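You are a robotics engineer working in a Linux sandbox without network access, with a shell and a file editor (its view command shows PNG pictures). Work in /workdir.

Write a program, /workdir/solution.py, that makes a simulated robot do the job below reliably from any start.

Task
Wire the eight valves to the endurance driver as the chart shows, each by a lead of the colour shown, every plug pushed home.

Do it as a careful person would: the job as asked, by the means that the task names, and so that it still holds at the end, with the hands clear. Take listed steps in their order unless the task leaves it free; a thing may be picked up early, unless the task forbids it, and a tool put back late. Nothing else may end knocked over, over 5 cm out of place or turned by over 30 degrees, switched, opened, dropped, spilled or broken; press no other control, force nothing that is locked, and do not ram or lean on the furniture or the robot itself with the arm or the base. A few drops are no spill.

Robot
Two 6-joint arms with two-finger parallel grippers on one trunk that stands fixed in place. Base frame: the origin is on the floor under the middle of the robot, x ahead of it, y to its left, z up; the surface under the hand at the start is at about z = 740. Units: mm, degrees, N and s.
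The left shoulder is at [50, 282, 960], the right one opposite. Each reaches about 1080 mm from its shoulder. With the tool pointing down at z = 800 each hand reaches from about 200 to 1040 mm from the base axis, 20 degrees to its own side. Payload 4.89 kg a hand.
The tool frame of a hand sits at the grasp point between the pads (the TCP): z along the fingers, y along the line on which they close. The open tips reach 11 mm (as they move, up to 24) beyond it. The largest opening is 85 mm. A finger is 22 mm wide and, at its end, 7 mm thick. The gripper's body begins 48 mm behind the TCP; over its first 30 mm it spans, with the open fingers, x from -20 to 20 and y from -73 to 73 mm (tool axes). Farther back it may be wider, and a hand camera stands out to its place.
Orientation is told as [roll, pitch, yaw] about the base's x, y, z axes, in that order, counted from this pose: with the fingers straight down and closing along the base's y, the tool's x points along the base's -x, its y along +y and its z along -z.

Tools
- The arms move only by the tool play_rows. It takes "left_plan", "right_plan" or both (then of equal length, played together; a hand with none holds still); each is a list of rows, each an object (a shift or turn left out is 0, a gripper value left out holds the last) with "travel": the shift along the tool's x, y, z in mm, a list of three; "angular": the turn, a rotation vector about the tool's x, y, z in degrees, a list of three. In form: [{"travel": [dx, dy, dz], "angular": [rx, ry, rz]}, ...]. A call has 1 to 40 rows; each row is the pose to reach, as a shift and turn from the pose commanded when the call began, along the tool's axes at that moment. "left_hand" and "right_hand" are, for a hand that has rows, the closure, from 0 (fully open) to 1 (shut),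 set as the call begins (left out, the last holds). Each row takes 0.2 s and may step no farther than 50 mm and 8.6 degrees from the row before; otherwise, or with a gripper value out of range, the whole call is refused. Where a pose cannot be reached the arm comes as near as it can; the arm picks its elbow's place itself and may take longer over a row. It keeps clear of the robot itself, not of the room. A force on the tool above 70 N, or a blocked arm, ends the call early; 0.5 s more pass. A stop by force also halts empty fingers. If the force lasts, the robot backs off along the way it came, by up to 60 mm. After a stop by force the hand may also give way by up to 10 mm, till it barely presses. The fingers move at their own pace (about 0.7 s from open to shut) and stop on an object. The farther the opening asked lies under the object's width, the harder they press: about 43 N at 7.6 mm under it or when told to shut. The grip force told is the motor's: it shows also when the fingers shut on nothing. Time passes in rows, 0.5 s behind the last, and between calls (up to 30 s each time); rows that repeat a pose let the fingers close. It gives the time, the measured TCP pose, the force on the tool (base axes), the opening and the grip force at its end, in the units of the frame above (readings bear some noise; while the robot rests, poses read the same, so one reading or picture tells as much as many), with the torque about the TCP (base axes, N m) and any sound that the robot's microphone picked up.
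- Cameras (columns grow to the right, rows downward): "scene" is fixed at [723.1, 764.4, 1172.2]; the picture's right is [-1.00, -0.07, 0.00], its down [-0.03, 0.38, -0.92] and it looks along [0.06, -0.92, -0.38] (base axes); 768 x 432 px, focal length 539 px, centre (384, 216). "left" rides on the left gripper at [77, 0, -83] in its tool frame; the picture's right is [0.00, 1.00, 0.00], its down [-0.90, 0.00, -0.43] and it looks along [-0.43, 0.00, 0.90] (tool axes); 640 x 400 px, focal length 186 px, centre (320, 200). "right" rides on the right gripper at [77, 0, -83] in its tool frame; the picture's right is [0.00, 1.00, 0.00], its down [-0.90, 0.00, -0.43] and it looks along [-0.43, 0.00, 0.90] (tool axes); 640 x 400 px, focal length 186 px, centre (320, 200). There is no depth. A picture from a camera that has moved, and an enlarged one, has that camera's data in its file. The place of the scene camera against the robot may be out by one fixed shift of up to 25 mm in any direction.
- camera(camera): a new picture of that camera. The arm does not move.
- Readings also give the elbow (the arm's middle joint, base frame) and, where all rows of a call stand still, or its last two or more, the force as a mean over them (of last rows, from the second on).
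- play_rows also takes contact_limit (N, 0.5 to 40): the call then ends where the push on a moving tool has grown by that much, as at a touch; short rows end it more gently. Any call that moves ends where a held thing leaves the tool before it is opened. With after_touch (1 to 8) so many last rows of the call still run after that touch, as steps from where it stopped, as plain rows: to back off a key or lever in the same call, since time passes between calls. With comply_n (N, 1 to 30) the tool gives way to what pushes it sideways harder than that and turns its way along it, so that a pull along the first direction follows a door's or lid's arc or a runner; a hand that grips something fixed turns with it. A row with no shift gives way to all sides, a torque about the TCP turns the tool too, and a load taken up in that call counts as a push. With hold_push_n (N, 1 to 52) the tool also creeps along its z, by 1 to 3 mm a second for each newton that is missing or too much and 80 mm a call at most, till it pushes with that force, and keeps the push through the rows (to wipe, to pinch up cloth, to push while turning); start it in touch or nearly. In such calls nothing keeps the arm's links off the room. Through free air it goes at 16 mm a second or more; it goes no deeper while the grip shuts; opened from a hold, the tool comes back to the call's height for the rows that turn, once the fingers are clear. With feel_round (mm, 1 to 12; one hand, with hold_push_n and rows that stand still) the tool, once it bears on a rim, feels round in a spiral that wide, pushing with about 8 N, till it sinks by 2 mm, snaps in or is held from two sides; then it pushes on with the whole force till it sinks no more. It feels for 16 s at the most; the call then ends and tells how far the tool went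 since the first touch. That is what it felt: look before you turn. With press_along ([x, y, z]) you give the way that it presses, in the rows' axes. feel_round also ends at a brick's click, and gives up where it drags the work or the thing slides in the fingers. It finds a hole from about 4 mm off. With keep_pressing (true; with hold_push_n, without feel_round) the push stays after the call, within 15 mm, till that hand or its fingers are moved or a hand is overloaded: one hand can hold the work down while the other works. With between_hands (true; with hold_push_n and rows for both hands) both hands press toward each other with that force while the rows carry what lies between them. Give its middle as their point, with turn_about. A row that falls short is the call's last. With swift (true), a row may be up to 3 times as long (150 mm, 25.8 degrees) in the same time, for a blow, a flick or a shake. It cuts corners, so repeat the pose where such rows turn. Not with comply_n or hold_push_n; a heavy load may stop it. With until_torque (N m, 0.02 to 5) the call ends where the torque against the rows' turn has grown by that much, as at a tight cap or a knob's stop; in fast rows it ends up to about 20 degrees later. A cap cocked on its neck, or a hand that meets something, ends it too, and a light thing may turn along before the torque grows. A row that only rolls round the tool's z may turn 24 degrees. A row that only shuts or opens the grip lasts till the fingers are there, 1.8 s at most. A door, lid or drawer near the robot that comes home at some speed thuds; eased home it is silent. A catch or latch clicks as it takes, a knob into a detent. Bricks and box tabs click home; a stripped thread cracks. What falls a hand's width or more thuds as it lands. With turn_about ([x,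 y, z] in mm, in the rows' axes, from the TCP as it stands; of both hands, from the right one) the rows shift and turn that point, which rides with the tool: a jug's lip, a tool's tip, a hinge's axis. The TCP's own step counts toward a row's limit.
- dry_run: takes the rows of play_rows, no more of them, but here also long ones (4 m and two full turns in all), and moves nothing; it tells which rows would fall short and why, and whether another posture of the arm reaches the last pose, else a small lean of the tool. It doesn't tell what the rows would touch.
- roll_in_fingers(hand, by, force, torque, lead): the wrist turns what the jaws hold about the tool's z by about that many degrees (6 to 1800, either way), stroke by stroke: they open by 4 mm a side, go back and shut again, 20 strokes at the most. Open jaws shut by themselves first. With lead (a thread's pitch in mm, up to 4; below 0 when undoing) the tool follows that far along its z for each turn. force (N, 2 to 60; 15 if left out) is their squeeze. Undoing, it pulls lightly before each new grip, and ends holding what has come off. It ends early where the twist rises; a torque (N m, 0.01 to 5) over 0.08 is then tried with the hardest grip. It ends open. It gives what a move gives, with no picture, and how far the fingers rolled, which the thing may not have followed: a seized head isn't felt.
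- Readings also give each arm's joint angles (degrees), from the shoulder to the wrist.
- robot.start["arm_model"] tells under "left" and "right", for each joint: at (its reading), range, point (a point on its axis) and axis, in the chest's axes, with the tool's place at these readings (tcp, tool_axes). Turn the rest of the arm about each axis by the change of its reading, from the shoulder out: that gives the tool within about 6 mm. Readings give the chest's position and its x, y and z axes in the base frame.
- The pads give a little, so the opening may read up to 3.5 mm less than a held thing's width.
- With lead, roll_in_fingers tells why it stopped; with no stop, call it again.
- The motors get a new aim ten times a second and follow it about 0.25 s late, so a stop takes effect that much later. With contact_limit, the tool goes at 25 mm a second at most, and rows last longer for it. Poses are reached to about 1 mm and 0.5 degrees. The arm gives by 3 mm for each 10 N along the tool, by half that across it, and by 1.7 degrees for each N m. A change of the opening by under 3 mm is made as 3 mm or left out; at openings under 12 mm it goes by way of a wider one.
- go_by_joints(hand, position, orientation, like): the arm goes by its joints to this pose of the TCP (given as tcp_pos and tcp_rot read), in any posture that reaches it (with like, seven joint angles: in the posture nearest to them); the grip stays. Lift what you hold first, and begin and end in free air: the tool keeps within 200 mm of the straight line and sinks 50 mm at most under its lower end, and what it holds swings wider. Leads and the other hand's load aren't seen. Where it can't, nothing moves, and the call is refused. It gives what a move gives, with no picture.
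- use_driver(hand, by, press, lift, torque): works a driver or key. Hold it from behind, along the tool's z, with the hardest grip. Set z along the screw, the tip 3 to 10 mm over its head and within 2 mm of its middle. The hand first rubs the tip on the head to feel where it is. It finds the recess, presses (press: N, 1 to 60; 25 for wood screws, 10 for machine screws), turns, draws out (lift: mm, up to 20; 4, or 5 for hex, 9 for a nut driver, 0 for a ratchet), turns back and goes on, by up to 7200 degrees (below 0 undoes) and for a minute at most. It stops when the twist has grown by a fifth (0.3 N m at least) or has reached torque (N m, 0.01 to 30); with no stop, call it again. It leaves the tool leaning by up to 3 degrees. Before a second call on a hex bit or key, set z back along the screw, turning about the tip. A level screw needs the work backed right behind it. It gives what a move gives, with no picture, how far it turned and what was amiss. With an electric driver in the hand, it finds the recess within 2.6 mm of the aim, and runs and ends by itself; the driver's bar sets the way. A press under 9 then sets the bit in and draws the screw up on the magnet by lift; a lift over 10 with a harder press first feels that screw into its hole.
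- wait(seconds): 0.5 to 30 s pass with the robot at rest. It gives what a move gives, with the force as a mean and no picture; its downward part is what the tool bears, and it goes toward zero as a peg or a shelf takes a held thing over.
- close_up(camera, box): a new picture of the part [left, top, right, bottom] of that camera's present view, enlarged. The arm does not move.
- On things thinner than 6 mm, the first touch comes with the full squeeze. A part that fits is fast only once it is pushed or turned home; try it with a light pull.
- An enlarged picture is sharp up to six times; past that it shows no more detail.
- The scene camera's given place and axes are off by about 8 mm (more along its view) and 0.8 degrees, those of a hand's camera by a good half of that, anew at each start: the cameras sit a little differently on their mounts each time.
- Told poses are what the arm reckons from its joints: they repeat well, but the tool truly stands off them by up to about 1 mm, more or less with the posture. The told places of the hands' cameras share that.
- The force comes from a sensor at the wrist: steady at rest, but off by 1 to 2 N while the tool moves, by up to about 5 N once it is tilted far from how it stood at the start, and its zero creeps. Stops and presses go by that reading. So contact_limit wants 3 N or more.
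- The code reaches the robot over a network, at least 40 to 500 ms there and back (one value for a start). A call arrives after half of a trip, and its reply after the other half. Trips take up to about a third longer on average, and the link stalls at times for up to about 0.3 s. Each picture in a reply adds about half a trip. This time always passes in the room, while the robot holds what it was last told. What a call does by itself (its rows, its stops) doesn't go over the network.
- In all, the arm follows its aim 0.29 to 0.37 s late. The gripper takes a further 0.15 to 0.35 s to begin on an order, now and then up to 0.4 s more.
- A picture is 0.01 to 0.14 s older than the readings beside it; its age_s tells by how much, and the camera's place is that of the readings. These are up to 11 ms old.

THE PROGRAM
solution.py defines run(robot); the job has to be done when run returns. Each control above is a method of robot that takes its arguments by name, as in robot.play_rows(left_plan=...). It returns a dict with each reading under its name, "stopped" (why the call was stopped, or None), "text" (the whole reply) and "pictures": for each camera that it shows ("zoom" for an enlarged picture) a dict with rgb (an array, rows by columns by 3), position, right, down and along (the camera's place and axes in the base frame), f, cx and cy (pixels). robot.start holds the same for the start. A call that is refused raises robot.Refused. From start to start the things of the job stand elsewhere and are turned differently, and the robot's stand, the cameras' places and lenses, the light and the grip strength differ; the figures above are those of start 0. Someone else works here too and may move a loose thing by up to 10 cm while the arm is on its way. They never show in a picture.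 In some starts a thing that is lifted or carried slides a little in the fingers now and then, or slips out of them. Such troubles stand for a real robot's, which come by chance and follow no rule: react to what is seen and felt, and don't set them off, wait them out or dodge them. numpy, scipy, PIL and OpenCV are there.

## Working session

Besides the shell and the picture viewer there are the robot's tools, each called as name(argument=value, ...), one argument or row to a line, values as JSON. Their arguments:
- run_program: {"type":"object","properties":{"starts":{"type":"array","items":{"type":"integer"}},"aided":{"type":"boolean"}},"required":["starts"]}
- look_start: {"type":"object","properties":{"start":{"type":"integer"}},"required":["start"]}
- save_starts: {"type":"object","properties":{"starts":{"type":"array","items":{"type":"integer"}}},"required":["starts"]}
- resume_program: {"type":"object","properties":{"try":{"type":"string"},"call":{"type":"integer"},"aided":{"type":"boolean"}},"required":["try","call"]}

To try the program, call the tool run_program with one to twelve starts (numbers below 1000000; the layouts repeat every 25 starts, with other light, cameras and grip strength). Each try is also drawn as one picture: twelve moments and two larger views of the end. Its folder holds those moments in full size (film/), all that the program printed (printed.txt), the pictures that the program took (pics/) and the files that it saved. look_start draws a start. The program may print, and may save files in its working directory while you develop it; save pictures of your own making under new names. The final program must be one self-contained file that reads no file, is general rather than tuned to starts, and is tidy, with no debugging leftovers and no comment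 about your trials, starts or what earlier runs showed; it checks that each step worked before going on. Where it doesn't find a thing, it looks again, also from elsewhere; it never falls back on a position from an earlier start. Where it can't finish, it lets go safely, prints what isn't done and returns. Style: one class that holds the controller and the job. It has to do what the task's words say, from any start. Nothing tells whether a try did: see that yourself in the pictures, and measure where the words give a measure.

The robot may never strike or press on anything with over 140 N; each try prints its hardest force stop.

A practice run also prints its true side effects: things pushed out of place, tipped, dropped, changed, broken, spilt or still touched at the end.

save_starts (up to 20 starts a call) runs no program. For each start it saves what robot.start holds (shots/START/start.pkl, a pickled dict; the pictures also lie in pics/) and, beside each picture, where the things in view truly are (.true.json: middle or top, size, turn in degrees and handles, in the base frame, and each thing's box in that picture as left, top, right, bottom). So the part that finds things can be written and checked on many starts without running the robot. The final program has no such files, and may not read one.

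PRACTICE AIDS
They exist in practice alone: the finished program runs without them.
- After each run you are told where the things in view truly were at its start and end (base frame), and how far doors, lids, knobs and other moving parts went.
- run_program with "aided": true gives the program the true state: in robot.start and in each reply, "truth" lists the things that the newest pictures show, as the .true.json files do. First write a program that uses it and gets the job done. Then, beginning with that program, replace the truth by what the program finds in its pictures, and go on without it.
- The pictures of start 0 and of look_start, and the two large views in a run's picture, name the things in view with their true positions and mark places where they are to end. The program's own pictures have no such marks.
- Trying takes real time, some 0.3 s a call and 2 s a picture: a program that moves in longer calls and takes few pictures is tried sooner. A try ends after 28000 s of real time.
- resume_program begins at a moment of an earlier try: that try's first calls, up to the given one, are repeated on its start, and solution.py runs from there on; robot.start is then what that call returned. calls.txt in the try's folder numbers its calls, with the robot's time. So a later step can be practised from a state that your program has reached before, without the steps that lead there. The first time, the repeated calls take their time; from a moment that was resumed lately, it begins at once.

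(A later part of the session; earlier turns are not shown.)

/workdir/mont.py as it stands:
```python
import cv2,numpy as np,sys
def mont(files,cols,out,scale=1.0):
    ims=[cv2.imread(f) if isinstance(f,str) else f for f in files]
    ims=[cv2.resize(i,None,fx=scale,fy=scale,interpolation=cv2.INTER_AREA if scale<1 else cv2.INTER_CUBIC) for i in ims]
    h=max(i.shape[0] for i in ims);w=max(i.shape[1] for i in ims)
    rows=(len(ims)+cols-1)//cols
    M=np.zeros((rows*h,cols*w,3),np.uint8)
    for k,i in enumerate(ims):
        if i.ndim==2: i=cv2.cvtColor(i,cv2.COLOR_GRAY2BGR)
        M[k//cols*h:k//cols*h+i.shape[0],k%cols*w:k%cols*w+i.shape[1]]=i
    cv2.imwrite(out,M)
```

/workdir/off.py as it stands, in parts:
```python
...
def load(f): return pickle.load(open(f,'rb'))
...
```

View /workdir/v/a.png

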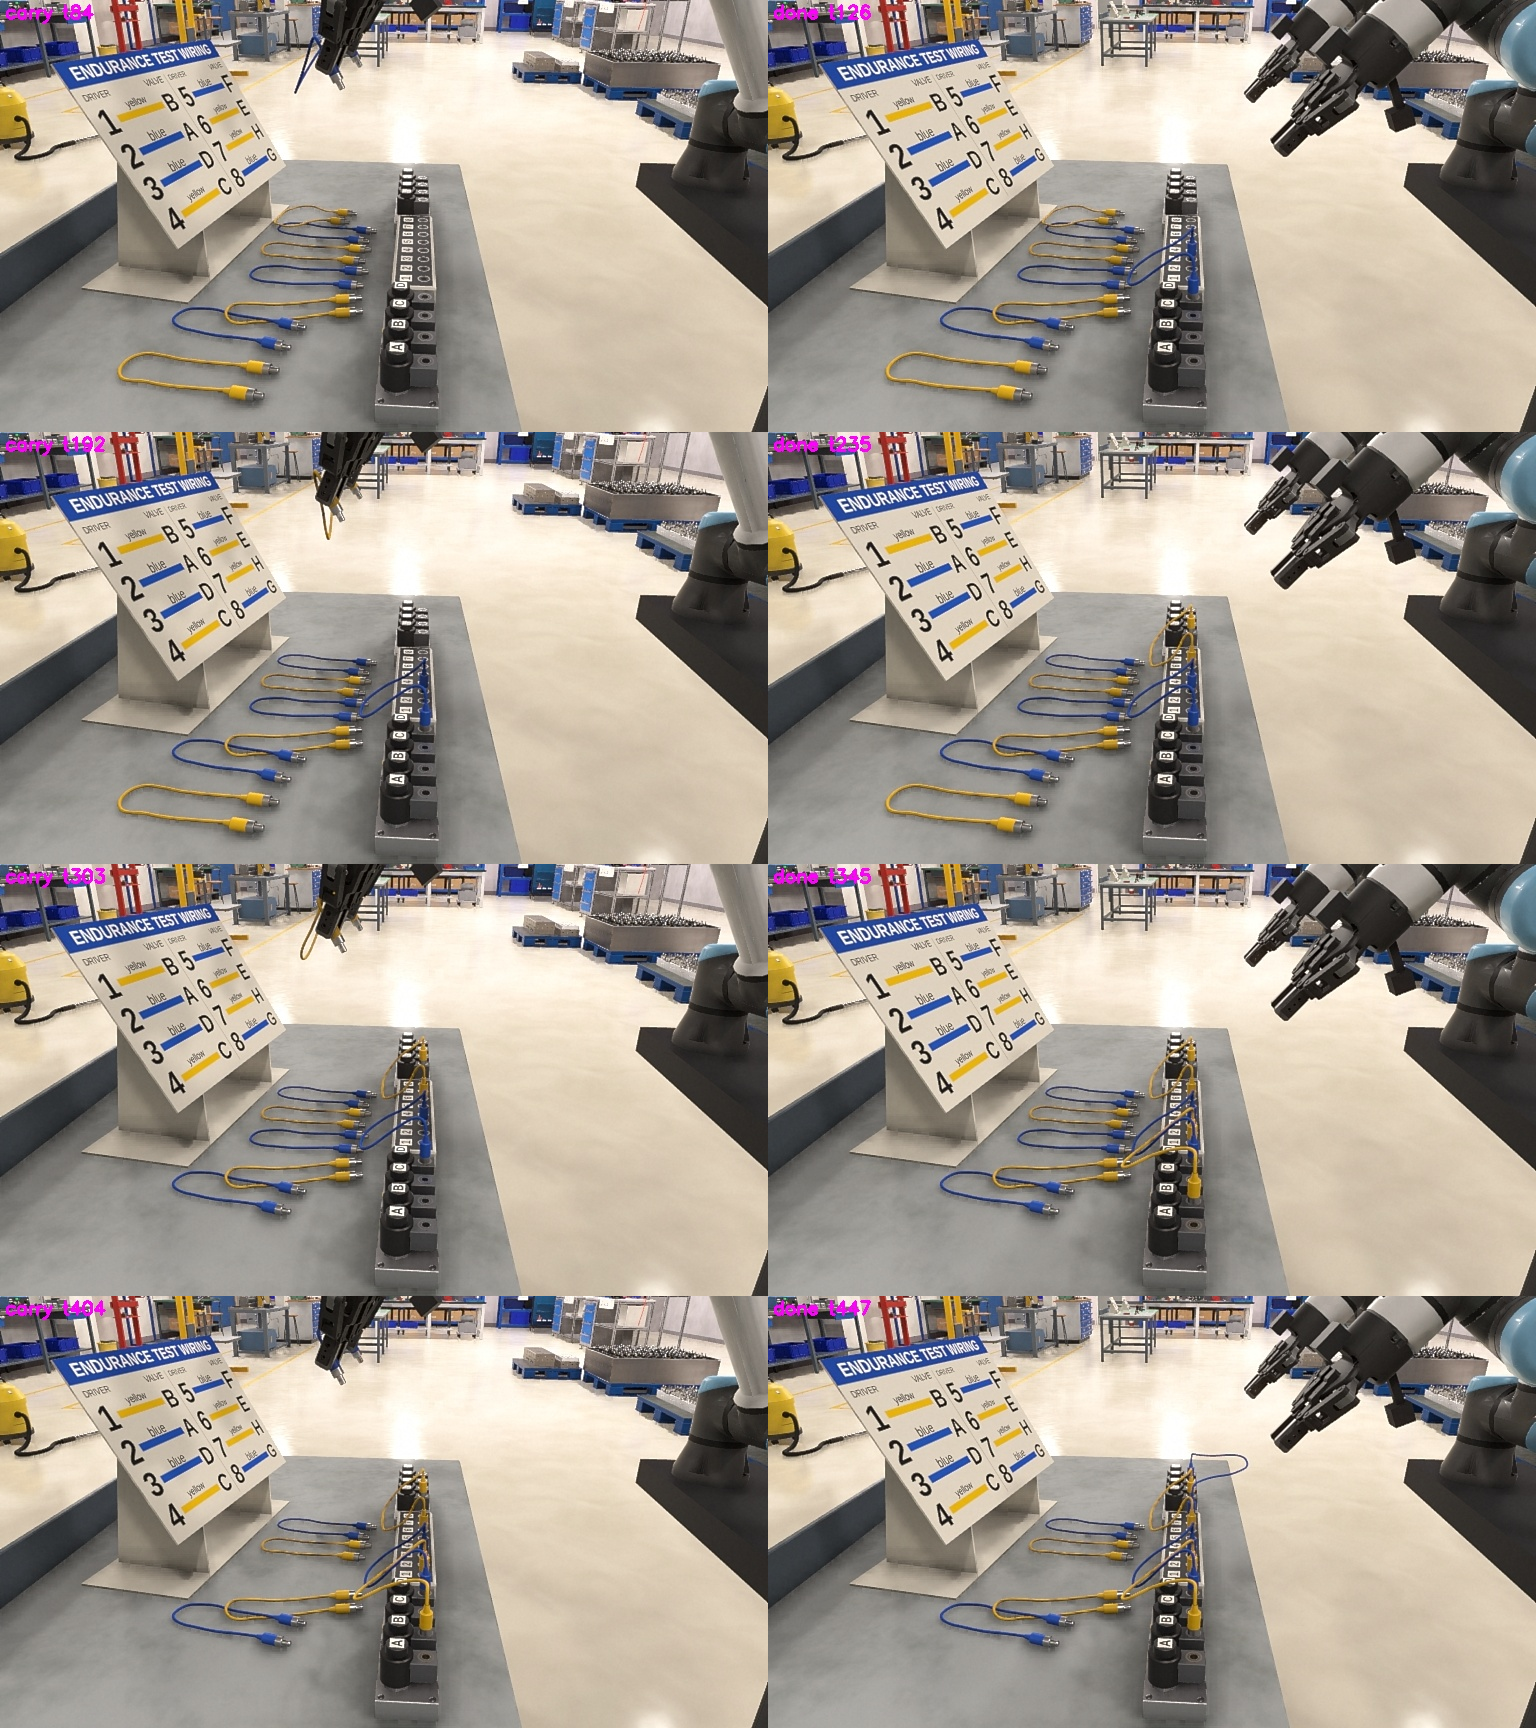

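```bash
cd /workdir && python - <<'E'
from mont import mont
import glob,cv2,numpy as np
ims=[]
for s in (0,3,4,7,8,9):
    fs=sorted(glob.glob(f'runs/016_start{s}/n*_carry.jpg'))
    row=[]
    for f in fs[:8]:
        im=cv2.imread(f)[0:150,250:450].copy(); cv2.putText(im,f'{s} {f[-14:-10]}',(2,145),0,0.5,(0,0,255),1); row.append(im)
    row+= [np.zeros_like(row[0])]*(8-len(row)); ims+=row
mont(ims,8,'v/a.png',1.2)
ims=[]
for s in (0,3,4,7,8,9):
    fs=sorted(glob.glob(f'runs/016_start{s}/n*_done.jpg'))
    ims.append(cv2.imread(fs[-1])[130:432,250:600])
mont(ims,3,'v/b.png',1.5)
E
```

```text
(no output)
```

View /workdir/v/a.png

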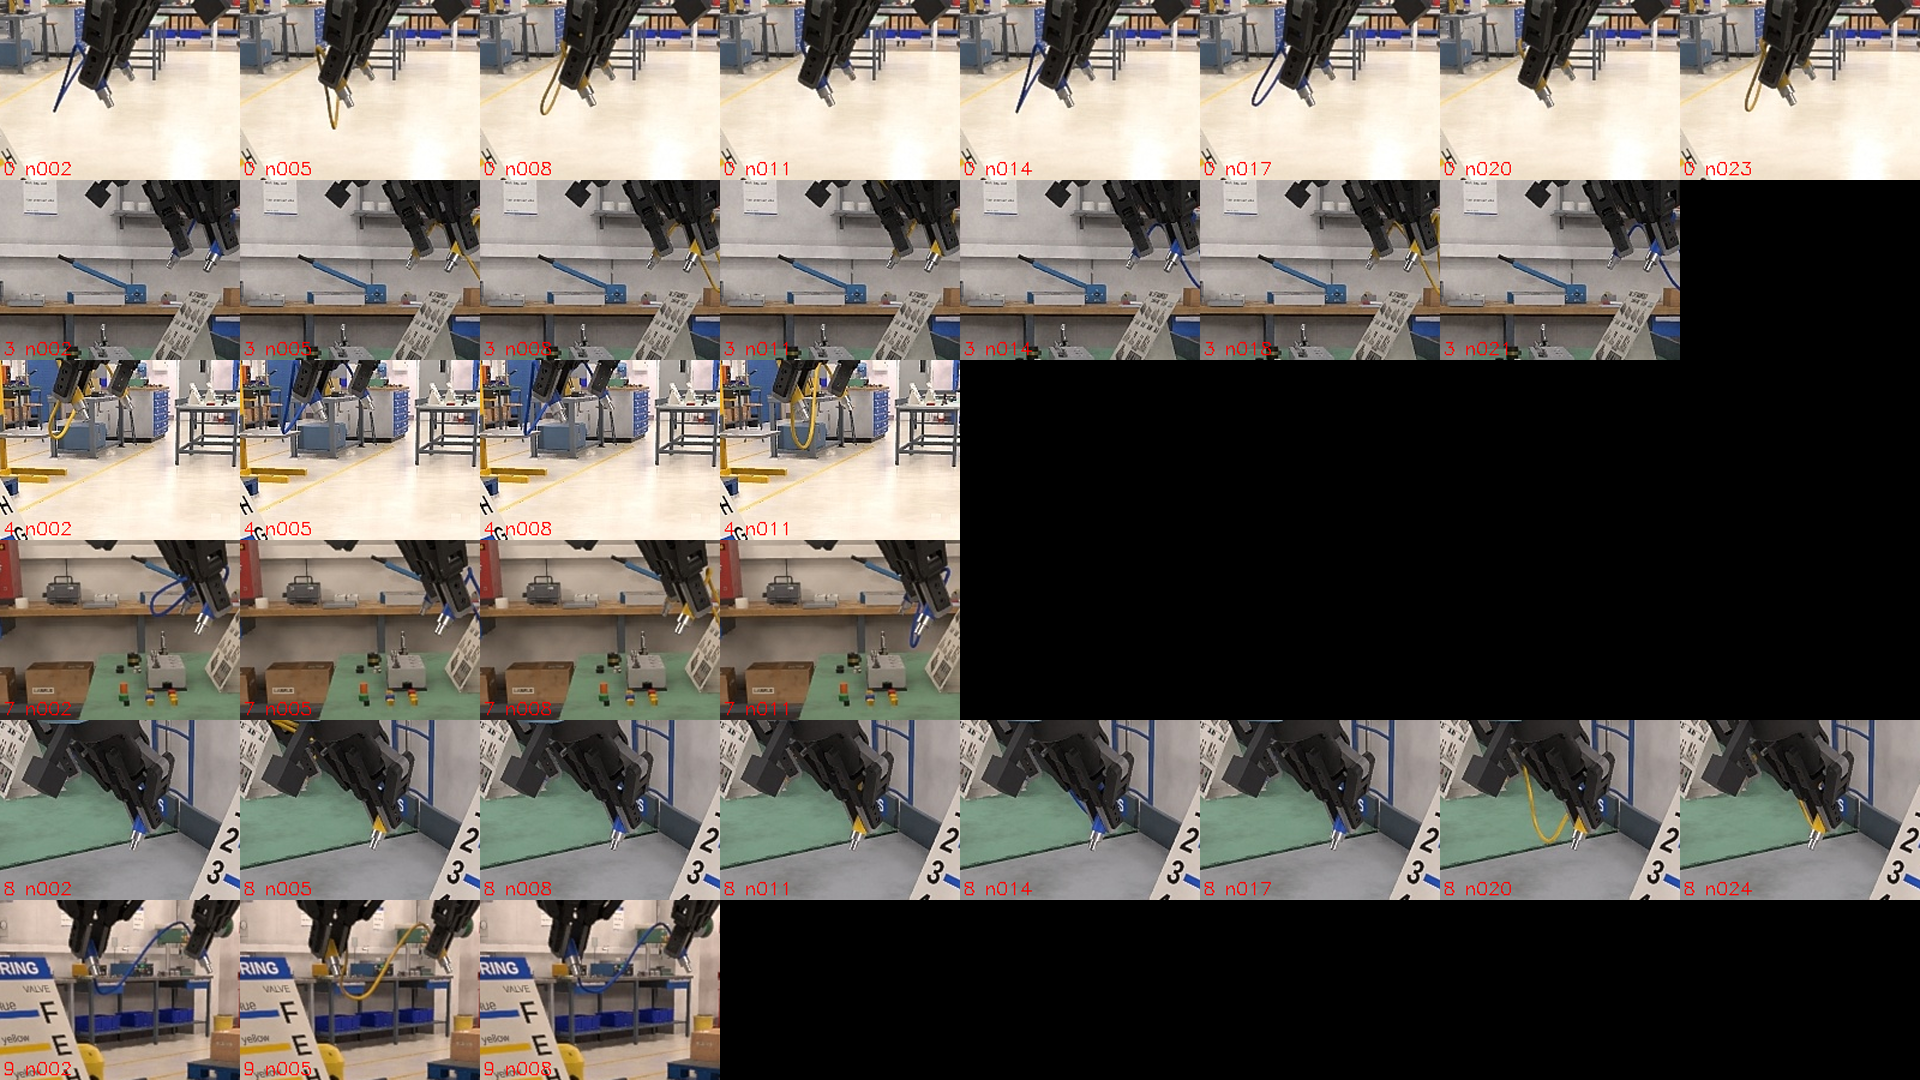

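View /workdir/v/b.png

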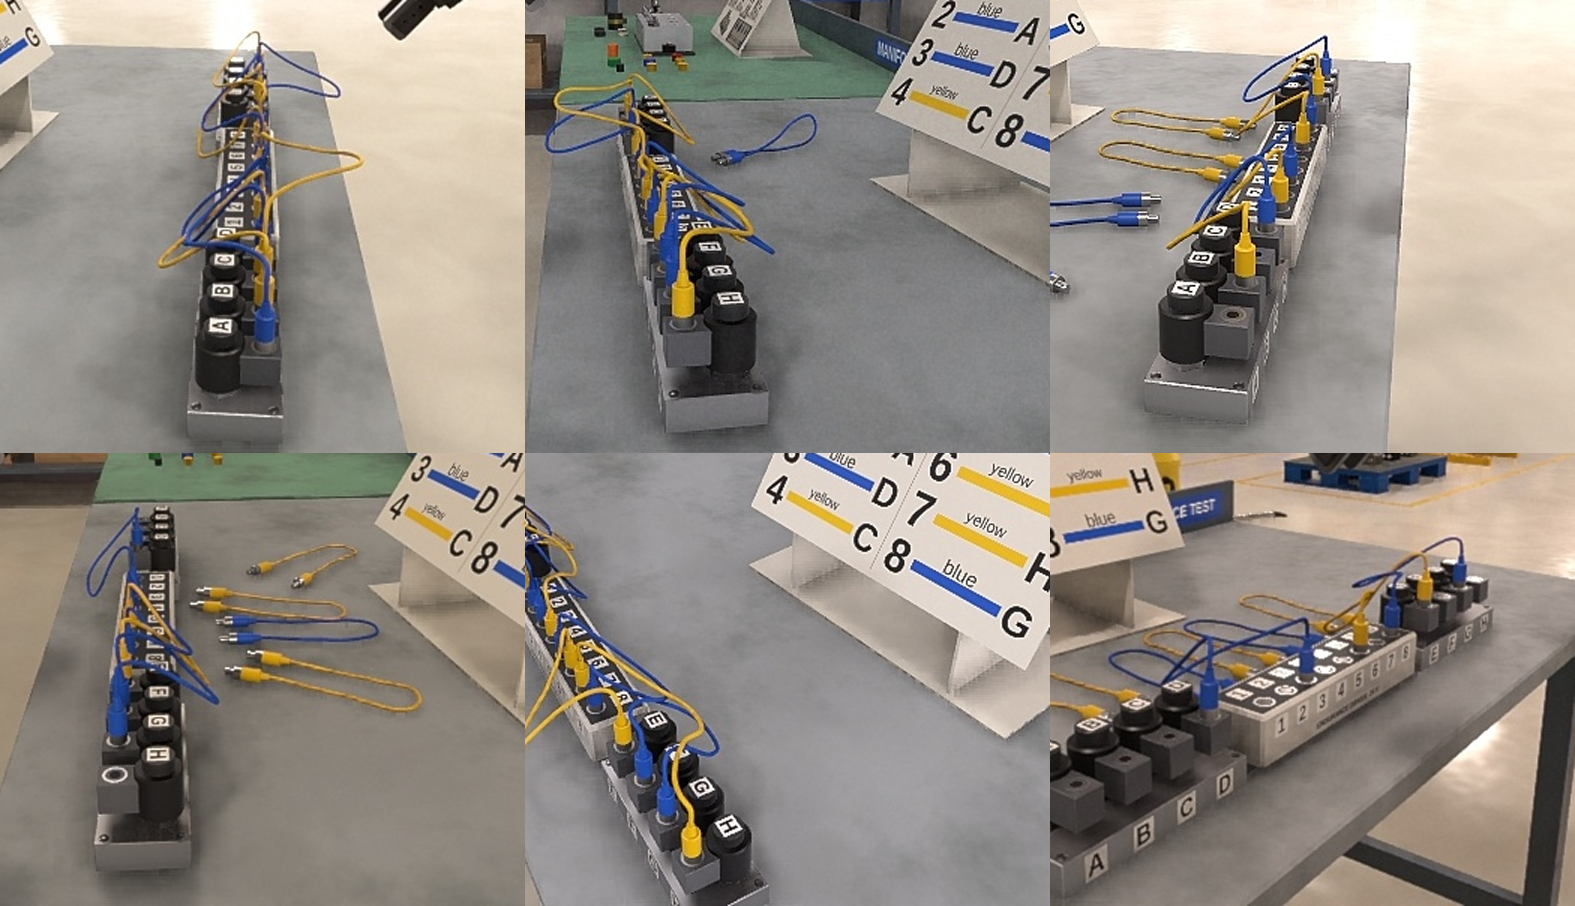

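```bash
cd /workdir && cat > t19.py <<'E'
import re,glob,sys,numpy as np
np.set_printoptions(precision=0,suppress=True,linewidth=200)
def vec(s): return np.array(s.split(),float)
for d in sorted(glob.glob(f'runs/{sys.argv[1]}_start*')):
    L=open(d+'/log.txt').read().split('\n'); print(d)
    out=''
    for a,b in zip(L,L[1:]):
        if 'hover' in a: out+='\n'+a.split()[0]+' '+' '.join(a.split()[4:9])
        m=re.match(r'\[(\d+) c\d+ s(\d+)\] hanging (\w+) \[(.*?)\] \[(.*?)\].* f(\S+)',a); n=re.match(r'.*held (\w+) \w+ \[(.*?)\] \[(.*?)\].* f(\S+) width (\S+)',b)
        if m and n: out+=f' | {n[1][0]} {m[3][0]} s{m[2]} {vec(m[4])} {vec(m[5])[:2]*57}'
        m=re.match(r'.*push (\d+) 0 0 3.0',a)
        if m: out+=' >'+m[1]
    print(out)
E
python t19.py 016; sed -n 1,60p runs/016_start0/printed.txt
```

```text
runs/016_start0

[33 right cost 3.3 along 0 | l b s15 [ 886.   -4. 1050.] [3. 1.] | r b s23 [ 857.   -8. 1058.] [ 23. -18.] >3 >6
[135 right cost 3.8 along 0 | l y s45 [ 890.  -10. 1046.] [-6. 17.] | r y s53 [ 861.   -9. 1050.] [ 28. -14.] >12 >9
[243 left cost 6.0 along 0 | r y s75 [ 888.    2. 1042.] [ 3. -1.] | l y s83 [ 856.    7. 1049.] [27. 15.] >1 >4
[353 left cost 7.1 along 0 | r b s102 [ 896.    7. 1050.] [ 1. -3.] | l b s110 [ 843.    3. 1061.] [15. 21.] >14 >11
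[455 right cost 7.9 along 0 | l b s129 [ 885.   -6. 1051.] [3. 1.] | r b s137 [ 857.   -9. 1059.] [ 24. -17.] >13 >8
[557 left cost 8.2 along 0 | r b s156 [ 887.   -1. 1052.] [ 2. -2.] | l b s164 [ 853.    7. 1056.] [25. 16.] >0 >5
[658 right cost 8.8 along 5 | l y s189 [ 890.  -11. 1029.] [-2.  4.] | r y s197 [ 847.   -2. 1053.] [ 15. -21.] >2 >7
[777 left cost 40.5 along -7 | r y s219 [ 887.   -4. 1058.] [2. 3.] | l y s227 [ 858.    5. 1054.] [28. 11.] >15 >10
runs/016_start3

[31 right cost 3.8 along 0 | l b s15 [ 897.  -12. 1045.] [1. 3.] | r b s23 [ 843.   -2. 1062.] [ 15. -21.] >3 >6
[145 left cost 5.1 along 0 | r y s42 [ 887.    2. 1039.] [ 2. -2.] | l y s50 [ 860.    6. 1048.] [26. 14.] >12 >9
[250 right cost 5.8 along 0 | l y s69 [ 891.    2. 1039.] [3. 1.] | r y s77 [ 858.   -4. 1049.] [ 26. -13.] >1 >4
[355 right cost 6.7 along 0 | l y s96 [ 896.   -9. 1037.] [1. 3.] | r y s104 [ 845.   -1. 1053.] [ 16. -21.] >2 >7
[458 right cost 7.2 along 0 | l b s126 [ 889.   -2. 1048.] [3. 1.] | r b s134 [ 857.   -6. 1057.] [ 24. -16.] >14 >11
[579 right cost 7.5 along 0
[602 left cost 8.0 along 0 | r y s163 [ 889.    6. 1039.] [ 3. -1.] | l y s171 [ 859.    4. 1048.] [26. 14.] >15 >10
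[744 right cost 18.4 along 5 | l b s193 [ 889.   -5. 1040.] [4. 1.] | r b s201 [ 855.   -3. 1054.] [ 22. -18.] >13 >8
[848 left cost 85.9 along -7
[866 left cost 74.5 along 38.4 | r b s232 [ 861.    8. 1016.] [ 3. -1.]
runs/016_start4

[40 left cost 2.4 along 0 | r y s18 [ 888.    3. 1041.] [ 3. -1.] | l y s26 [ 856.    5. 1050.] [27. 15.] >12 >9
[167 right cost 5.2 along 0 | l b s45 [ 887.   -3. 1051.] [3. 1.] | r b s53 [ 855.   -6. 1057.] [ 23. -17.] >3 >6
[285 right cost 6.2 along 0 | l b s73 [ 889.   -3. 1051.] [3. 1.] | r b s81 [ 858.   -5. 1057.] [ 24. -15.] >14 >11
[404 left cost 6.8 along 0 | r y s103 [ 891.   11. 1039.] [ 1. -4.] | l y s114 [ 856.    2. 1049.] [29. 15.] >1 >4
[543 right cost 6.8 along 0 | l y s133 [ 887.   -5. 1043.] [3. 1.]
runs/016_start7

[32 left cost 2.2 along 0 | r b s12 [ 897.    6. 1047.] [-0.  2.] | l b s20 [ 835.    1. 1063.] [ 1. 23.] >3 >6
[143 right cost 3.1 along 0 | l b s39 [ 894.   -0. 1049.] [3. 1.] | r b s47 [ 856.   -5. 1054.] [ 22. -13.] >14 >11
[252 right cost 4.2 along 0 | l y s66 [ 889.   -3. 1042.] [3. 2.] | r y s74 [ 856.   -8. 1050.] [ 26. -16.] >12 >9
[361 right cost 5.9 along 0 | l b s96 [ 890.    2. 1047.] [ 2. -2.] | r b s107 [ 852.   -2. 1060.] [ 19. -19.] >13 >8
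[484 left cost 6.5 along 0 | r y s129 [ 887.    2. 1043.] [1. 4.]
runs/016_start8

[30 right cost 1.4 along 0 | l b s15 [ 890.   -2. 1048.] [3. 1.] | r b s23 [ 858.   -8. 1057.] [ 23. -16.] >3 >6
[133 left cost 3.9 along 0 | r y s44 [ 896.    9. 1038.] [ 1. -3.] | l y s52 [ 844.    0. 1053.] [15. 22.] >12 >9
[226 left cost 4.6 along 0 | r b s80 [ 892.    7. 1045.] [ 3. -1.] | l b s88 [ 857.    4. 1055.] [23. 14.] >14 >11
[349 right cost 6.7 along 0 | l y s107 [ 889.   -5. 1040.] [3. 1.] | r y s115 [ 858.   -6. 1050.] [ 26. -15.] >1 >4
[443 right cost 6.3 along 0 | l b s134 [ 891.   -3. 1049.] [-3.  6.] | r b s143 [ 862.   -5. 1053.] [27. -8.] >13 >8
[546 right cost 7.3 along 0 | l b s164 [ 889.   -4. 1049.] [3. 1.] | r b s175 [ 855.   -4. 1057.] [ 23. -17.] >0 >5
[649 left cost 8.6 along 0 | r y s197 [ 898.   21. 1042.] [ 2. 17.] | l y s205 [ 861.    5. 1054.] [27. 12.] >2 >7
[749 right cost 12.4 along 0 | l y s224 [ 886.   -4. 1044.] [ 2. -3.] | l y s238 [ 880.   -7. 1041.] [-3.  1.] | r y s246 [ 864.   -4. 1055.] [ 31. -12.] >15 >10
runs/016_start9

[32 right cost 2.0 along 0 | l b s12 [ 887.   -2. 1052.] [4. 1.] | r b s20 [ 857.   -7. 1056.] [ 23. -17.] >3 >6
[137 left cost 3.2 along 0 | r y s45 [ 886.    7. 1040.] [ 3. -1.] | l y s53 [ 856.    7. 1052.] [27. 17.] >12 >9
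[263 left cost 4.2 along 0 | r b s75 [ 889.    5. 1050.] [ 3. -1.] | l b s83 [ 854.    8. 1058.] [23. 17.] >14 >11
[378 left cost 5.2 along 0 | r y s105 [ 891.    6. 1039.] [ 3. -1.]
left [] troubles 0
```

```bash
cd /workdir && ls shots/0 shots/0/pics | head -20; python - <<'E'
import json,glob
f=glob.glob('/workdir/shots/0/pics/*scene*.true.json')[0]
d=json.load(open(f)); print(type(d)); print(json.dumps(d)[:1500])
E
grep hover runs/016_start0/log.txt | cut -c1-200
```

```text
shots/0:
pics
start.pkl

shots/0/pics:
000_left.json
000_left.png
000_left.true.json
000_right.json
000_right.png
000_right.true.json
000_scene.json
000_scene.png
000_scene.true.json
<class 'dict'>
{"time_s": 0.0, "things": [{"name": "yellow test lead", "centre": [1026.0, 246.0, 743.0], "corners": [[941.0, 233.0, 747.0], [1089.0, 217.0, 742.0], [1093.0, 255.0, 742.0], [948.0, 281.0, 747.0]], "top_z": 747.0, "box": [117, 352, 240, 392]}, {"name": "yellow plug", "centre": [924.0, 284.0, 747.0], "size": [14.0, 14.0, 51.0], "yaw": -98.0, "tilt": 90, "foot_top_z": [740.0, 754.0], "box": [223, 385, 265, 402]}, {"name": "yellow plug", "centre": [918.0, 237.0, 747.0], "size": [14.0, 14.0, 51.0], "yaw": -98.0, "tilt": 90, "foot_top_z": [740.0, 754.0], "box": [240, 360, 280, 375]}, {"name": "blue test lead", "centre": [1008.0, 135.0, 743.0], "corners": [[924.0, 132.0, 747.0], [1063.0, 102.0, 742.0], [1074.0, 136.0, 742.0], [935.0, 180.0, 747.0]], "top_z": 747.0, "box": [172, 307, 274, 342]}, {"name": "blue plug", "centre": [913.0, 186.0, 747.0], "size": [14.0, 14.0, 51.0], "yaw": -105.0, "tilt": 90, "foot_top_z": [740.0, 754.0], "box": [256, 336, 292, 352]}, {"name": "blue plug", "centre": [901.0, 138.0, 747.0], "size": [14.0, 14.0, 51.0], "yaw": -106.0, "tilt": 90, "foot_top_z": [740.0, 754.0], "box": [273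, 317, 307, 332]}, {"name": "blue test lead", "centre": [933.0, -13.0, 743.0], "corners": [[850.0, -30.0, 747.0], [992.0, -37.0, 742.0], [998.0, -2.0, 742.0], [854.0, 18.0, 747.0]], "top_z": 747.0, "box": [249, 265, 339, 285]}, {"name": "blue plug", "centre": [831.0, 20.0, 747.0], "size": [14.0, 14.0, 51.0], "yaw": -95.0, "tilt": 90, "foot_top_z": [740.0, 754.0], "box": [333, 2
[33 c31 s8] hover right cost 3.3 along 0 at [ 826.07 -397.65  746.65] hd -9 pitch -15 room [32.52 32.52] open 26.0 blue [ 826.07 -397.65  746.65] [ 0.99 -0.16 -0.  ] tip [ 795.76 -392.82  746.79] s1.0
[135 c99 s35] hover right cost 3.8 along 0 at [ 878.75 -287.78  747.43] hd -11 pitch 0 room [32.52 32.52] open 26.0 yellow [ 878.75 -287.78  747.43] [ 0.98 -0.19 -0.  ] tip [ 848.62 -281.87  747.52] s
[243 c171 s65] hover left cost 6.0 along 0 at [927.28 283.05 747.45] hd -8 pitch 0 room [32.52 32.52] open 26.0 yellow [927.28 283.05 747.45] [ 0.99 -0.14 -0.01] tip [896.87 287.26 747.88] s1.00 f0.71
[353 c243 s95] hover left cost 7.1 along 0 at [829.44 -28.44 747.62] hd -5 pitch 0 room [20.88 32.52] open 26.0 blue [829.44 -28.44 747.62] [ 1.   -0.09 -0.02] tip [798.87 -25.77 748.19] s0.98 f0.74
[455 c311 s122] hover right cost 7.9 along 0 at [ 830.08 -199.74  746.78] hd -13 pitch -15 room [32.52 32.52] open 26.0 blue [ 830.08 -199.74  746.78] [ 0.97 -0.23  0.01] tip [ 800.2  -192.71  746.62]
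[557 c380 s149] hover left cost 8.2 along 0 at [915.49 184.   747.02] hd -15 pitch 0 room [32.52 32.52] open 26.0 blue [915.49 184.   747.02] [ 0.96 -0.27 -0.03] tip [885.91 192.16 748.04] s0.97 f0.73
[658 c448 s176] hover right cost 8.8 along 5 at [845.69 -67.8  747.15] hd -8 pitch -5 room [32.52 32.52] open 26.0 yellow [840.75 -67.07 747.15] [ 0.99 -0.14 -0.  ] tip [810.37 -62.64 747.24] s1.00 f0
[777 c524 s209] hover left cost 40.5 along -7 at [837.05  96.96 747.59] hd 41 pitch 0 room [32.52  8.9 ] open 22.0 yellow [842.35 101.53 747.59] [ 0.76  0.65 -0.01] tip [819.11  81.48 747.75] s1.00 f0
```

```bash
cd /workdir && cat > t19.py <<'E'
import re,glob,sys,json,numpy as np
np.set_printoptions(precision=0,suppress=True,linewidth=200)
def vec(s): return np.array(s.split(),float)
for d in sorted(glob.glob(f'runs/{sys.argv[1]}_start*')):
    st=int(d.split('start')[1])%25
    leads={}
    for cam in ('left','right','scene'):
        T=json.load(open(f'shots/{st}/pics/000_{cam}.true.json'))['things']
        for i,t in enumerate(T):
            if 'lead' in t['name'] and i+2<len(T) and 'plug' in T[i+1]['name'] and 'plug' in T[i+2]['name']:
                leads[tuple(t['centre'])]=(np.array(T[i+1]['centre']),np.array(T[i+2]['centre']))
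    L=open(d+'/log.txt').read().split('\n'); print(d,len(leads))
    out=''
    for a,b in zip(L,L[1:]):
        m=re.match(r'.*hover (\w+) .* open \S+ \w+ \[(.*?)\]',a)
        if m:
            p=vec(m[2]); c=[(np.linalg.norm(x-p),y-x) for l in leads.values() for x,y in (l,l[::-1])]
            dd,o=min(c,key=lambda z:z[0]); s=1 if m[1]=='left' else -1
            out+=f"\n{a.split()[0]} {m[1]:5} d{dd:3.0f} {'inward ' if o[1]*s<0 else 'OUTWARD'} {o[:2]}"
        m=re.match(r'\[(\d+) c\d+ s(\d+)\] hanging (\w+) \[(.*?)\] \[(.*?)\].* f(\S+)',a); n=re.match(r'.*held (\w+) \w+ \[(.*?)\] \[(.*?)\].* f(\S+) width (\S+)',b)
        if m and n: out+=f' | {n[1][0]} {m[3][0]} s{m[2]} {vec(m[4])} {vec(m[5])[:2]*57}'
        m=re.match(r'.*push (\d+) 0 0 3.0',a)
        if m: out+=' >'+m[1]
    print(out)
E
python t19.py 016
```

```text
runs/016_start0 5

[33 right d200 inward  [11. 47.] | l b s15 [ 886.   -4. 1050.] [3. 1.] | r b s23 [ 857.   -8. 1058.] [ 23. -18.] >3 >6
[135 right d105 inward  [11. 47.] | l y s45 [ 890.  -10. 1046.] [-6. 17.] | r y s53 [ 861.   -9. 1050.] [ 28. -14.] >12 >9
[243 left  d  3 inward  [ -6. -47.] | r y s75 [ 888.    2. 1042.] [ 3. -1.] | l y s83 [ 856.    7. 1049.] [27. 15.] >1 >4
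[353 left  d  3 OUTWARD [ 4. 48.] | r b s102 [ 896.    7. 1050.] [ 1. -3.] | l b s110 [ 843.    3. 1061.] [15. 21.] >14 >11
[455 right d  5 inward  [11. 47.] | l b s129 [ 885.   -6. 1051.] [3. 1.] | r b s137 [ 857.   -9. 1059.] [ 24. -17.] >13 >8
[557 left  d  3 inward  [-12. -48.] | r b s156 [ 887.   -1. 1052.] [ 2. -2.] | l b s164 [ 853.    7. 1056.] [25. 16.] >0 >5
[658 right d 41 inward  [ 4. 48.] | l y s189 [ 890.  -11. 1029.] [-2.  4.] | r y s197 [ 847.   -2. 1053.] [ 15. -21.] >2 >7
[777 left  d 17 inward  [  5. -38.] | r y s219 [ 887.   -4. 1058.] [2. 3.] | l y s227 [ 858.    5. 1054.] [28. 11.] >15 >10
runs/016_start3 5

[31 right d171 inward  [-17.  46.] | l b s15 [ 897.  -12. 1045.] [1. 3.] | r b s23 [ 843.   -2. 1062.] [ 15. -21.] >3 >6
[145 left  d  6 inward  [ -9. -43.] | r y s42 [ 887.    2. 1039.] [ 2. -2.] | l y s50 [ 860.    6. 1048.] [26. 14.] >12 >9
[250 right d 76 inward  [-17.  46.] | l y s69 [ 891.    2. 1039.] [3. 1.] | r y s77 [ 858.   -4. 1049.] [ 26. -13.] >1 >4
[355 right d 45 inward  [-8. 47.] | l y s96 [ 896.   -9. 1037.] [1. 3.] | r y s104 [ 845.   -1. 1053.] [ 16. -21.] >2 >7
[458 right d  5 inward  [-8. 47.] | l b s126 [ 889.   -2. 1048.] [3. 1.] | r b s134 [ 857.   -6. 1057.] [ 24. -16.] >14 >11
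[579 right d  6 inward  [-17.  46.]
[602 left  d  6 inward  [  6. -48.] | r y s163 [ 889.    6. 1039.] [ 3. -1.] | l y s171 [ 859.    4. 1048.] [26. 14.] >15 >10
[744 right d 10 inward  [-17.  46.] | l b s193 [ 889.   -5. 1040.] [4. 1.] | r b s201 [ 855.   -3. 1054.] [ 22. -18.] >13 >8
[848 left  d 30 inward  [  2. -48.]
[866 left  d 31 inward  [  2. -48.] | r b s232 [ 861.    8. 1016.] [ 3. -1.]
runs/016_start4 5

[40 left  d  4 inward  [-10. -47.] | r y s18 [ 888.    3. 1041.] [ 3. -1.] | l y s26 [ 856.    5. 1050.] [27. 15.] >12 >9
[167 right d185 inward  [16. 46.] | l b s45 [ 887.   -3. 1051.] [3. 1.] | r b s53 [ 855.   -6. 1057.] [ 23. -17.] >3 >6
[285 right d  5 inward  [16. 46.] | l b s73 [ 889.   -3. 1051.] [3. 1.] | r b s81 [ 858.   -5. 1057.] [ 24. -15.] >14 >11
[404 left  d  4 inward  [  9. -47.] | r y s103 [ 891.   11. 1039.] [ 1. -4.] | l y s114 [ 856.    2. 1049.] [29. 15.] >1 >4
[543 right d 95 inward  [16. 46.] | l y s133 [ 887.   -5. 1043.] [3. 1.]
runs/016_start7 5

[32 left  d  6 inward  [ -1. -38.] | r b s12 [ 897.    6. 1047.] [-0.  2.] | l b s20 [ 835.    1. 1063.] [ 1. 23.] >3 >6
[143 right d182 inward  [-11.  38.] | l b s39 [ 894.   -0. 1049.] [3. 1.] | r b s47 [ 856.   -5. 1054.] [ 22. -13.] >14 >11
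[252 right d 78 inward  [-11.  38.] | l y s66 [ 889.   -3. 1042.] [3. 2.] | r y s74 [ 856.   -8. 1050.] [ 26. -16.] >12 >9
[361 right d  4 inward  [-11.  38.] | l b s96 [ 890.    2. 1047.] [ 2. -2.] | r b s107 [ 852.   -2. 1060.] [ 19. -19.] >13 >8
[484 left  d 33 OUTWARD [ 1. 38.] | r y s129 [ 887.    2. 1043.] [1. 4.]
runs/016_start8 5

[30 right d192 inward  [-2. 48.] | l b s15 [ 890.   -2. 1048.] [3. 1.] | r b s23 [ 858.   -8. 1057.] [ 23. -16.] >3 >6
[133 left  d  5 OUTWARD [18. 45.] | r y s44 [ 896.    9. 1038.] [ 1. -3.] | l y s52 [ 844.    0. 1053.] [15. 22.] >12 >9
[226 left  d  6 inward  [  0. -48.] | r b s80 [ 892.    7. 1045.] [ 3. -1.] | l b s88 [ 857.    4. 1055.] [23. 14.] >14 >11
[349 right d106 inward  [-2. 48.] | l y s107 [ 889.   -5. 1040.] [3. 1.] | r y s115 [ 858.   -6. 1050.] [ 26. -15.] >1 >4
[443 right d  5 inward  [-2. 48.] | l b s134 [ 891.   -3. 1049.] [-3.  6.] | r b s143 [ 862.   -5. 1053.] [27. -8.] >13 >8
[546 right d  5 inward  [31. 46.] | l b s164 [ 889.   -4. 1049.] [3. 1.] | r b s175 [ 855.   -4. 1057.] [ 23. -17.] >0 >5
[649 left  d  6 inward  [-21. -44.] | r y s197 [ 898.   21. 1042.] [ 2. 17.] | l y s205 [ 861.    5. 1054.] [27. 12.] >2 >7
[749 right d 94 OUTWARD [  2. -48.] | l y s224 [ 886.   -4. 1044.] [ 2. -3.] | l y s238 [ 880.   -7. 1041.] [-3.  1.] | r y s246 [ 864.   -4. 1055.] [ 31. -12.] >15 >10
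runs/016_start9 5

[32 right d196 inward  [-3. 48.] | l b s12 [ 887.   -2. 1052.] [4. 1.] | r b s20 [ 857.   -7. 1056.] [ 23. -17.] >3 >6
[137 left  d  4 inward  [  4. -47.] | r y s45 [ 886.    7. 1040.] [ 3. -1.] | l y s53 [ 856.    7. 1052.] [27. 17.] >12 >9
[263 left  d  4 inward  [ -7. -48.] | r b s75 [ 889.    5. 1050.] [ 3. -1.] | l b s83 [ 854.    8. 1058.] [23. 17.] >14 >11
[378 left  d  4 inward  [  0. -48.] | r y s105 [ 891.    6. 1039.] [ 3. -1.]
```

```bash
cd /workdir && head -30 runs/016_start7/log.txt | cut -c1-230; python - <<'E'
from mont import mont
mont([f'runs/016_start7/s{i:03d}.jpg' for i in (3,4,5,12,20,21)],3,'v/a.png',1.0)
E
```

```text
[2 c3 s0] rig 15.3 [708.  60.] 0.0
[19 c18 s0] left: 48/49 [ 9 12 12  9  6] [711.23  58.88 740.34   0.17   0.07  -0.06  -0.06   0.     0.     0.    -2.5    1.48   5.53  -0.06   0.35  -0.06]
[19 c18 s0] right: 47/47 [ 8 12 12  8  7] [709.89  59.55 739.76   0.02  -0.    -0.    -0.    -0.12  -0.28   0.59   2.4    0.68  12.96  -0.1   -0.52  -0.01]
[23 c20 s1] chart [(4, 1, 'yellow'), (5, 0, 'blue'), (6, 3, 'blue'), (7, 2, 'yellow'), (8, 13, 'blue'), (9, 12, 'yellow'), (10, 15, 'yellow'), (11, 14, 'blue')]
[23 c21 s2] chart [(4, 1, 'yellow'), (5, 0, 'blue'), (6, 3, 'blue'), (7, 2, 'yellow'), (8, 13, 'blue'), (9, 12, 'yellow'), (10, 15, 'yellow'), (11, 14, 'blue')]
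[23 c21 s2] STEP (6, 3, 'blue') held [] ready [] plugged []
[27 c24 s4] survey left cost 2.3 along 0 at [873.72 334.81 745.56] hd -8 pitch 0 room [16.47 22.56] open 24.9 blue [873.72 334.81 745.56] [ 0.98 -0.14  0.11] tip [843.51 339.09 742.15] s0.99 f0.65
[32 c26 s5] hover left cost 2.2 along 0 at [871.95 334.43 746.7 ] hd -8 pitch 0 room [16.38 23.06] open 24.9 blue [871.95 334.43 746.7 ] [ 0.99 -0.13 -0.07] tip [841.59 338.53 748.75] s1.00 f0.81
[38 c29 s5] down [0.38 0.75 2.58] None
[40 c30 s5] width 14.0
[45 c32 s5] STEP (6, 3, 'blue') held ['left'] ready [] plugged []
[54 c35 s6] hanging blue [ 901.95    7.6  1046.83] [0.03 0.05 1.  ] tip [ 901.07    6.15 1016.18] s0.95 f0.95
[54 c36 s7] hanging blue [ 902.08    7.62 1046.78] [0.04 0.05 1.  ] tip [ 900.9     6.05 1016.14] s0.96 f0.92
[54 c37 s8] hanging blue [ 902.06    7.56 1046.79] [0.03 0.04 1.  ] tip [ 901.28    6.18 1016.13] s0.96 f0.94
[57 c39 s9] hanging blue [ 897.61    5.94 1047.07] [0.01 0.04 1.  ] tip [ 897.39    4.77 1016.4 ] s1.00 f0.96
[57 c40 s10] hanging blue [ 897.89    6.04 1046.95] [0.01 0.04 1.  ] tip [ 897.58    4.81 1016.28] s1.00 f0.98
[57 c41 s11] hanging blue [ 897.86    6.02 1046.93] [0.01 0.04 1.  ] tip [ 897.6     4.8  1016.25] s1.00 f0.99
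[62 c43 s12] hanging blue [ 896.91    5.51 1047.01] [-0.    0.04  1.  ] tip [ 896.91    4.4  1016.33] s1.00 f0.93
[64 c45 s13] held right blue [ 5.89 -0.29 15.13] [-0.81 -0.   -0.58] tip [30.83 -0.26 33.03] s0.00 f1.00 width 14.0
[64 c45 s13] STEP (6, 3, 'blue') held ['left', 'right'] ready ['right'] plugged []
[73 c49 s14] hanging blue [ 834.39    4.88 1063.37] [0.   0.4  0.92] tip [ 834.33   -7.45 1035.25] s1.00 f0.89
[73 c50 s15] hanging blue [ 833.72   -0.21 1062.94] [0.01 0.41 0.91] tip [ 833.46  -12.92 1035.  ] s1.00 f0.81
[73 c51 s16] hanging blue [ 831.69    4.26 1063.02] [0.02 0.4  0.92] tip [ 831.01   -7.9  1034.84] s1.00 f0.82
[77 c53 s17] hanging blue [ 834.63    0.81 1062.6 ] [0.01 0.41 0.91] tip [ 834.19  -11.65 1034.55] s1.00 f0.92
[77 c54 s18] hanging blue [ 834.72    0.8  1062.52] [0.01 0.41 0.91] tip [ 834.31  -11.65 1034.46] s1.00 f0.91
[77 c55 s19] hanging blue [ 834.46    0.88 1062.54] [0.01 0.41 0.91] tip [ 834.    -11.56 1034.48] s1.00 f0.92
[81 c57 s20] hanging blue [ 834.75    0.69 1062.71] [0.01 0.4  0.91] tip [ 834.33  -11.72 1034.63] s0.96 f0.92
[83 c59 s21] held left blue [ 4.52 -1.6  14.99] [-0.82  0.02 -0.57] tip [29.72 -2.15 32.52] s0.67 f0.94 width 14.4
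[83 c59 s21] STEP (6, 3, 'blue') held ['right', 'left'] ready ['right', 'left'] plugged []
[88 c61 s22] held left blue [ 4.5  -1.78 15.01] [-0.82  0.01 -0.57] tip [29.64 -2.16 32.63] s0.70 f0.94 width 14.4
```

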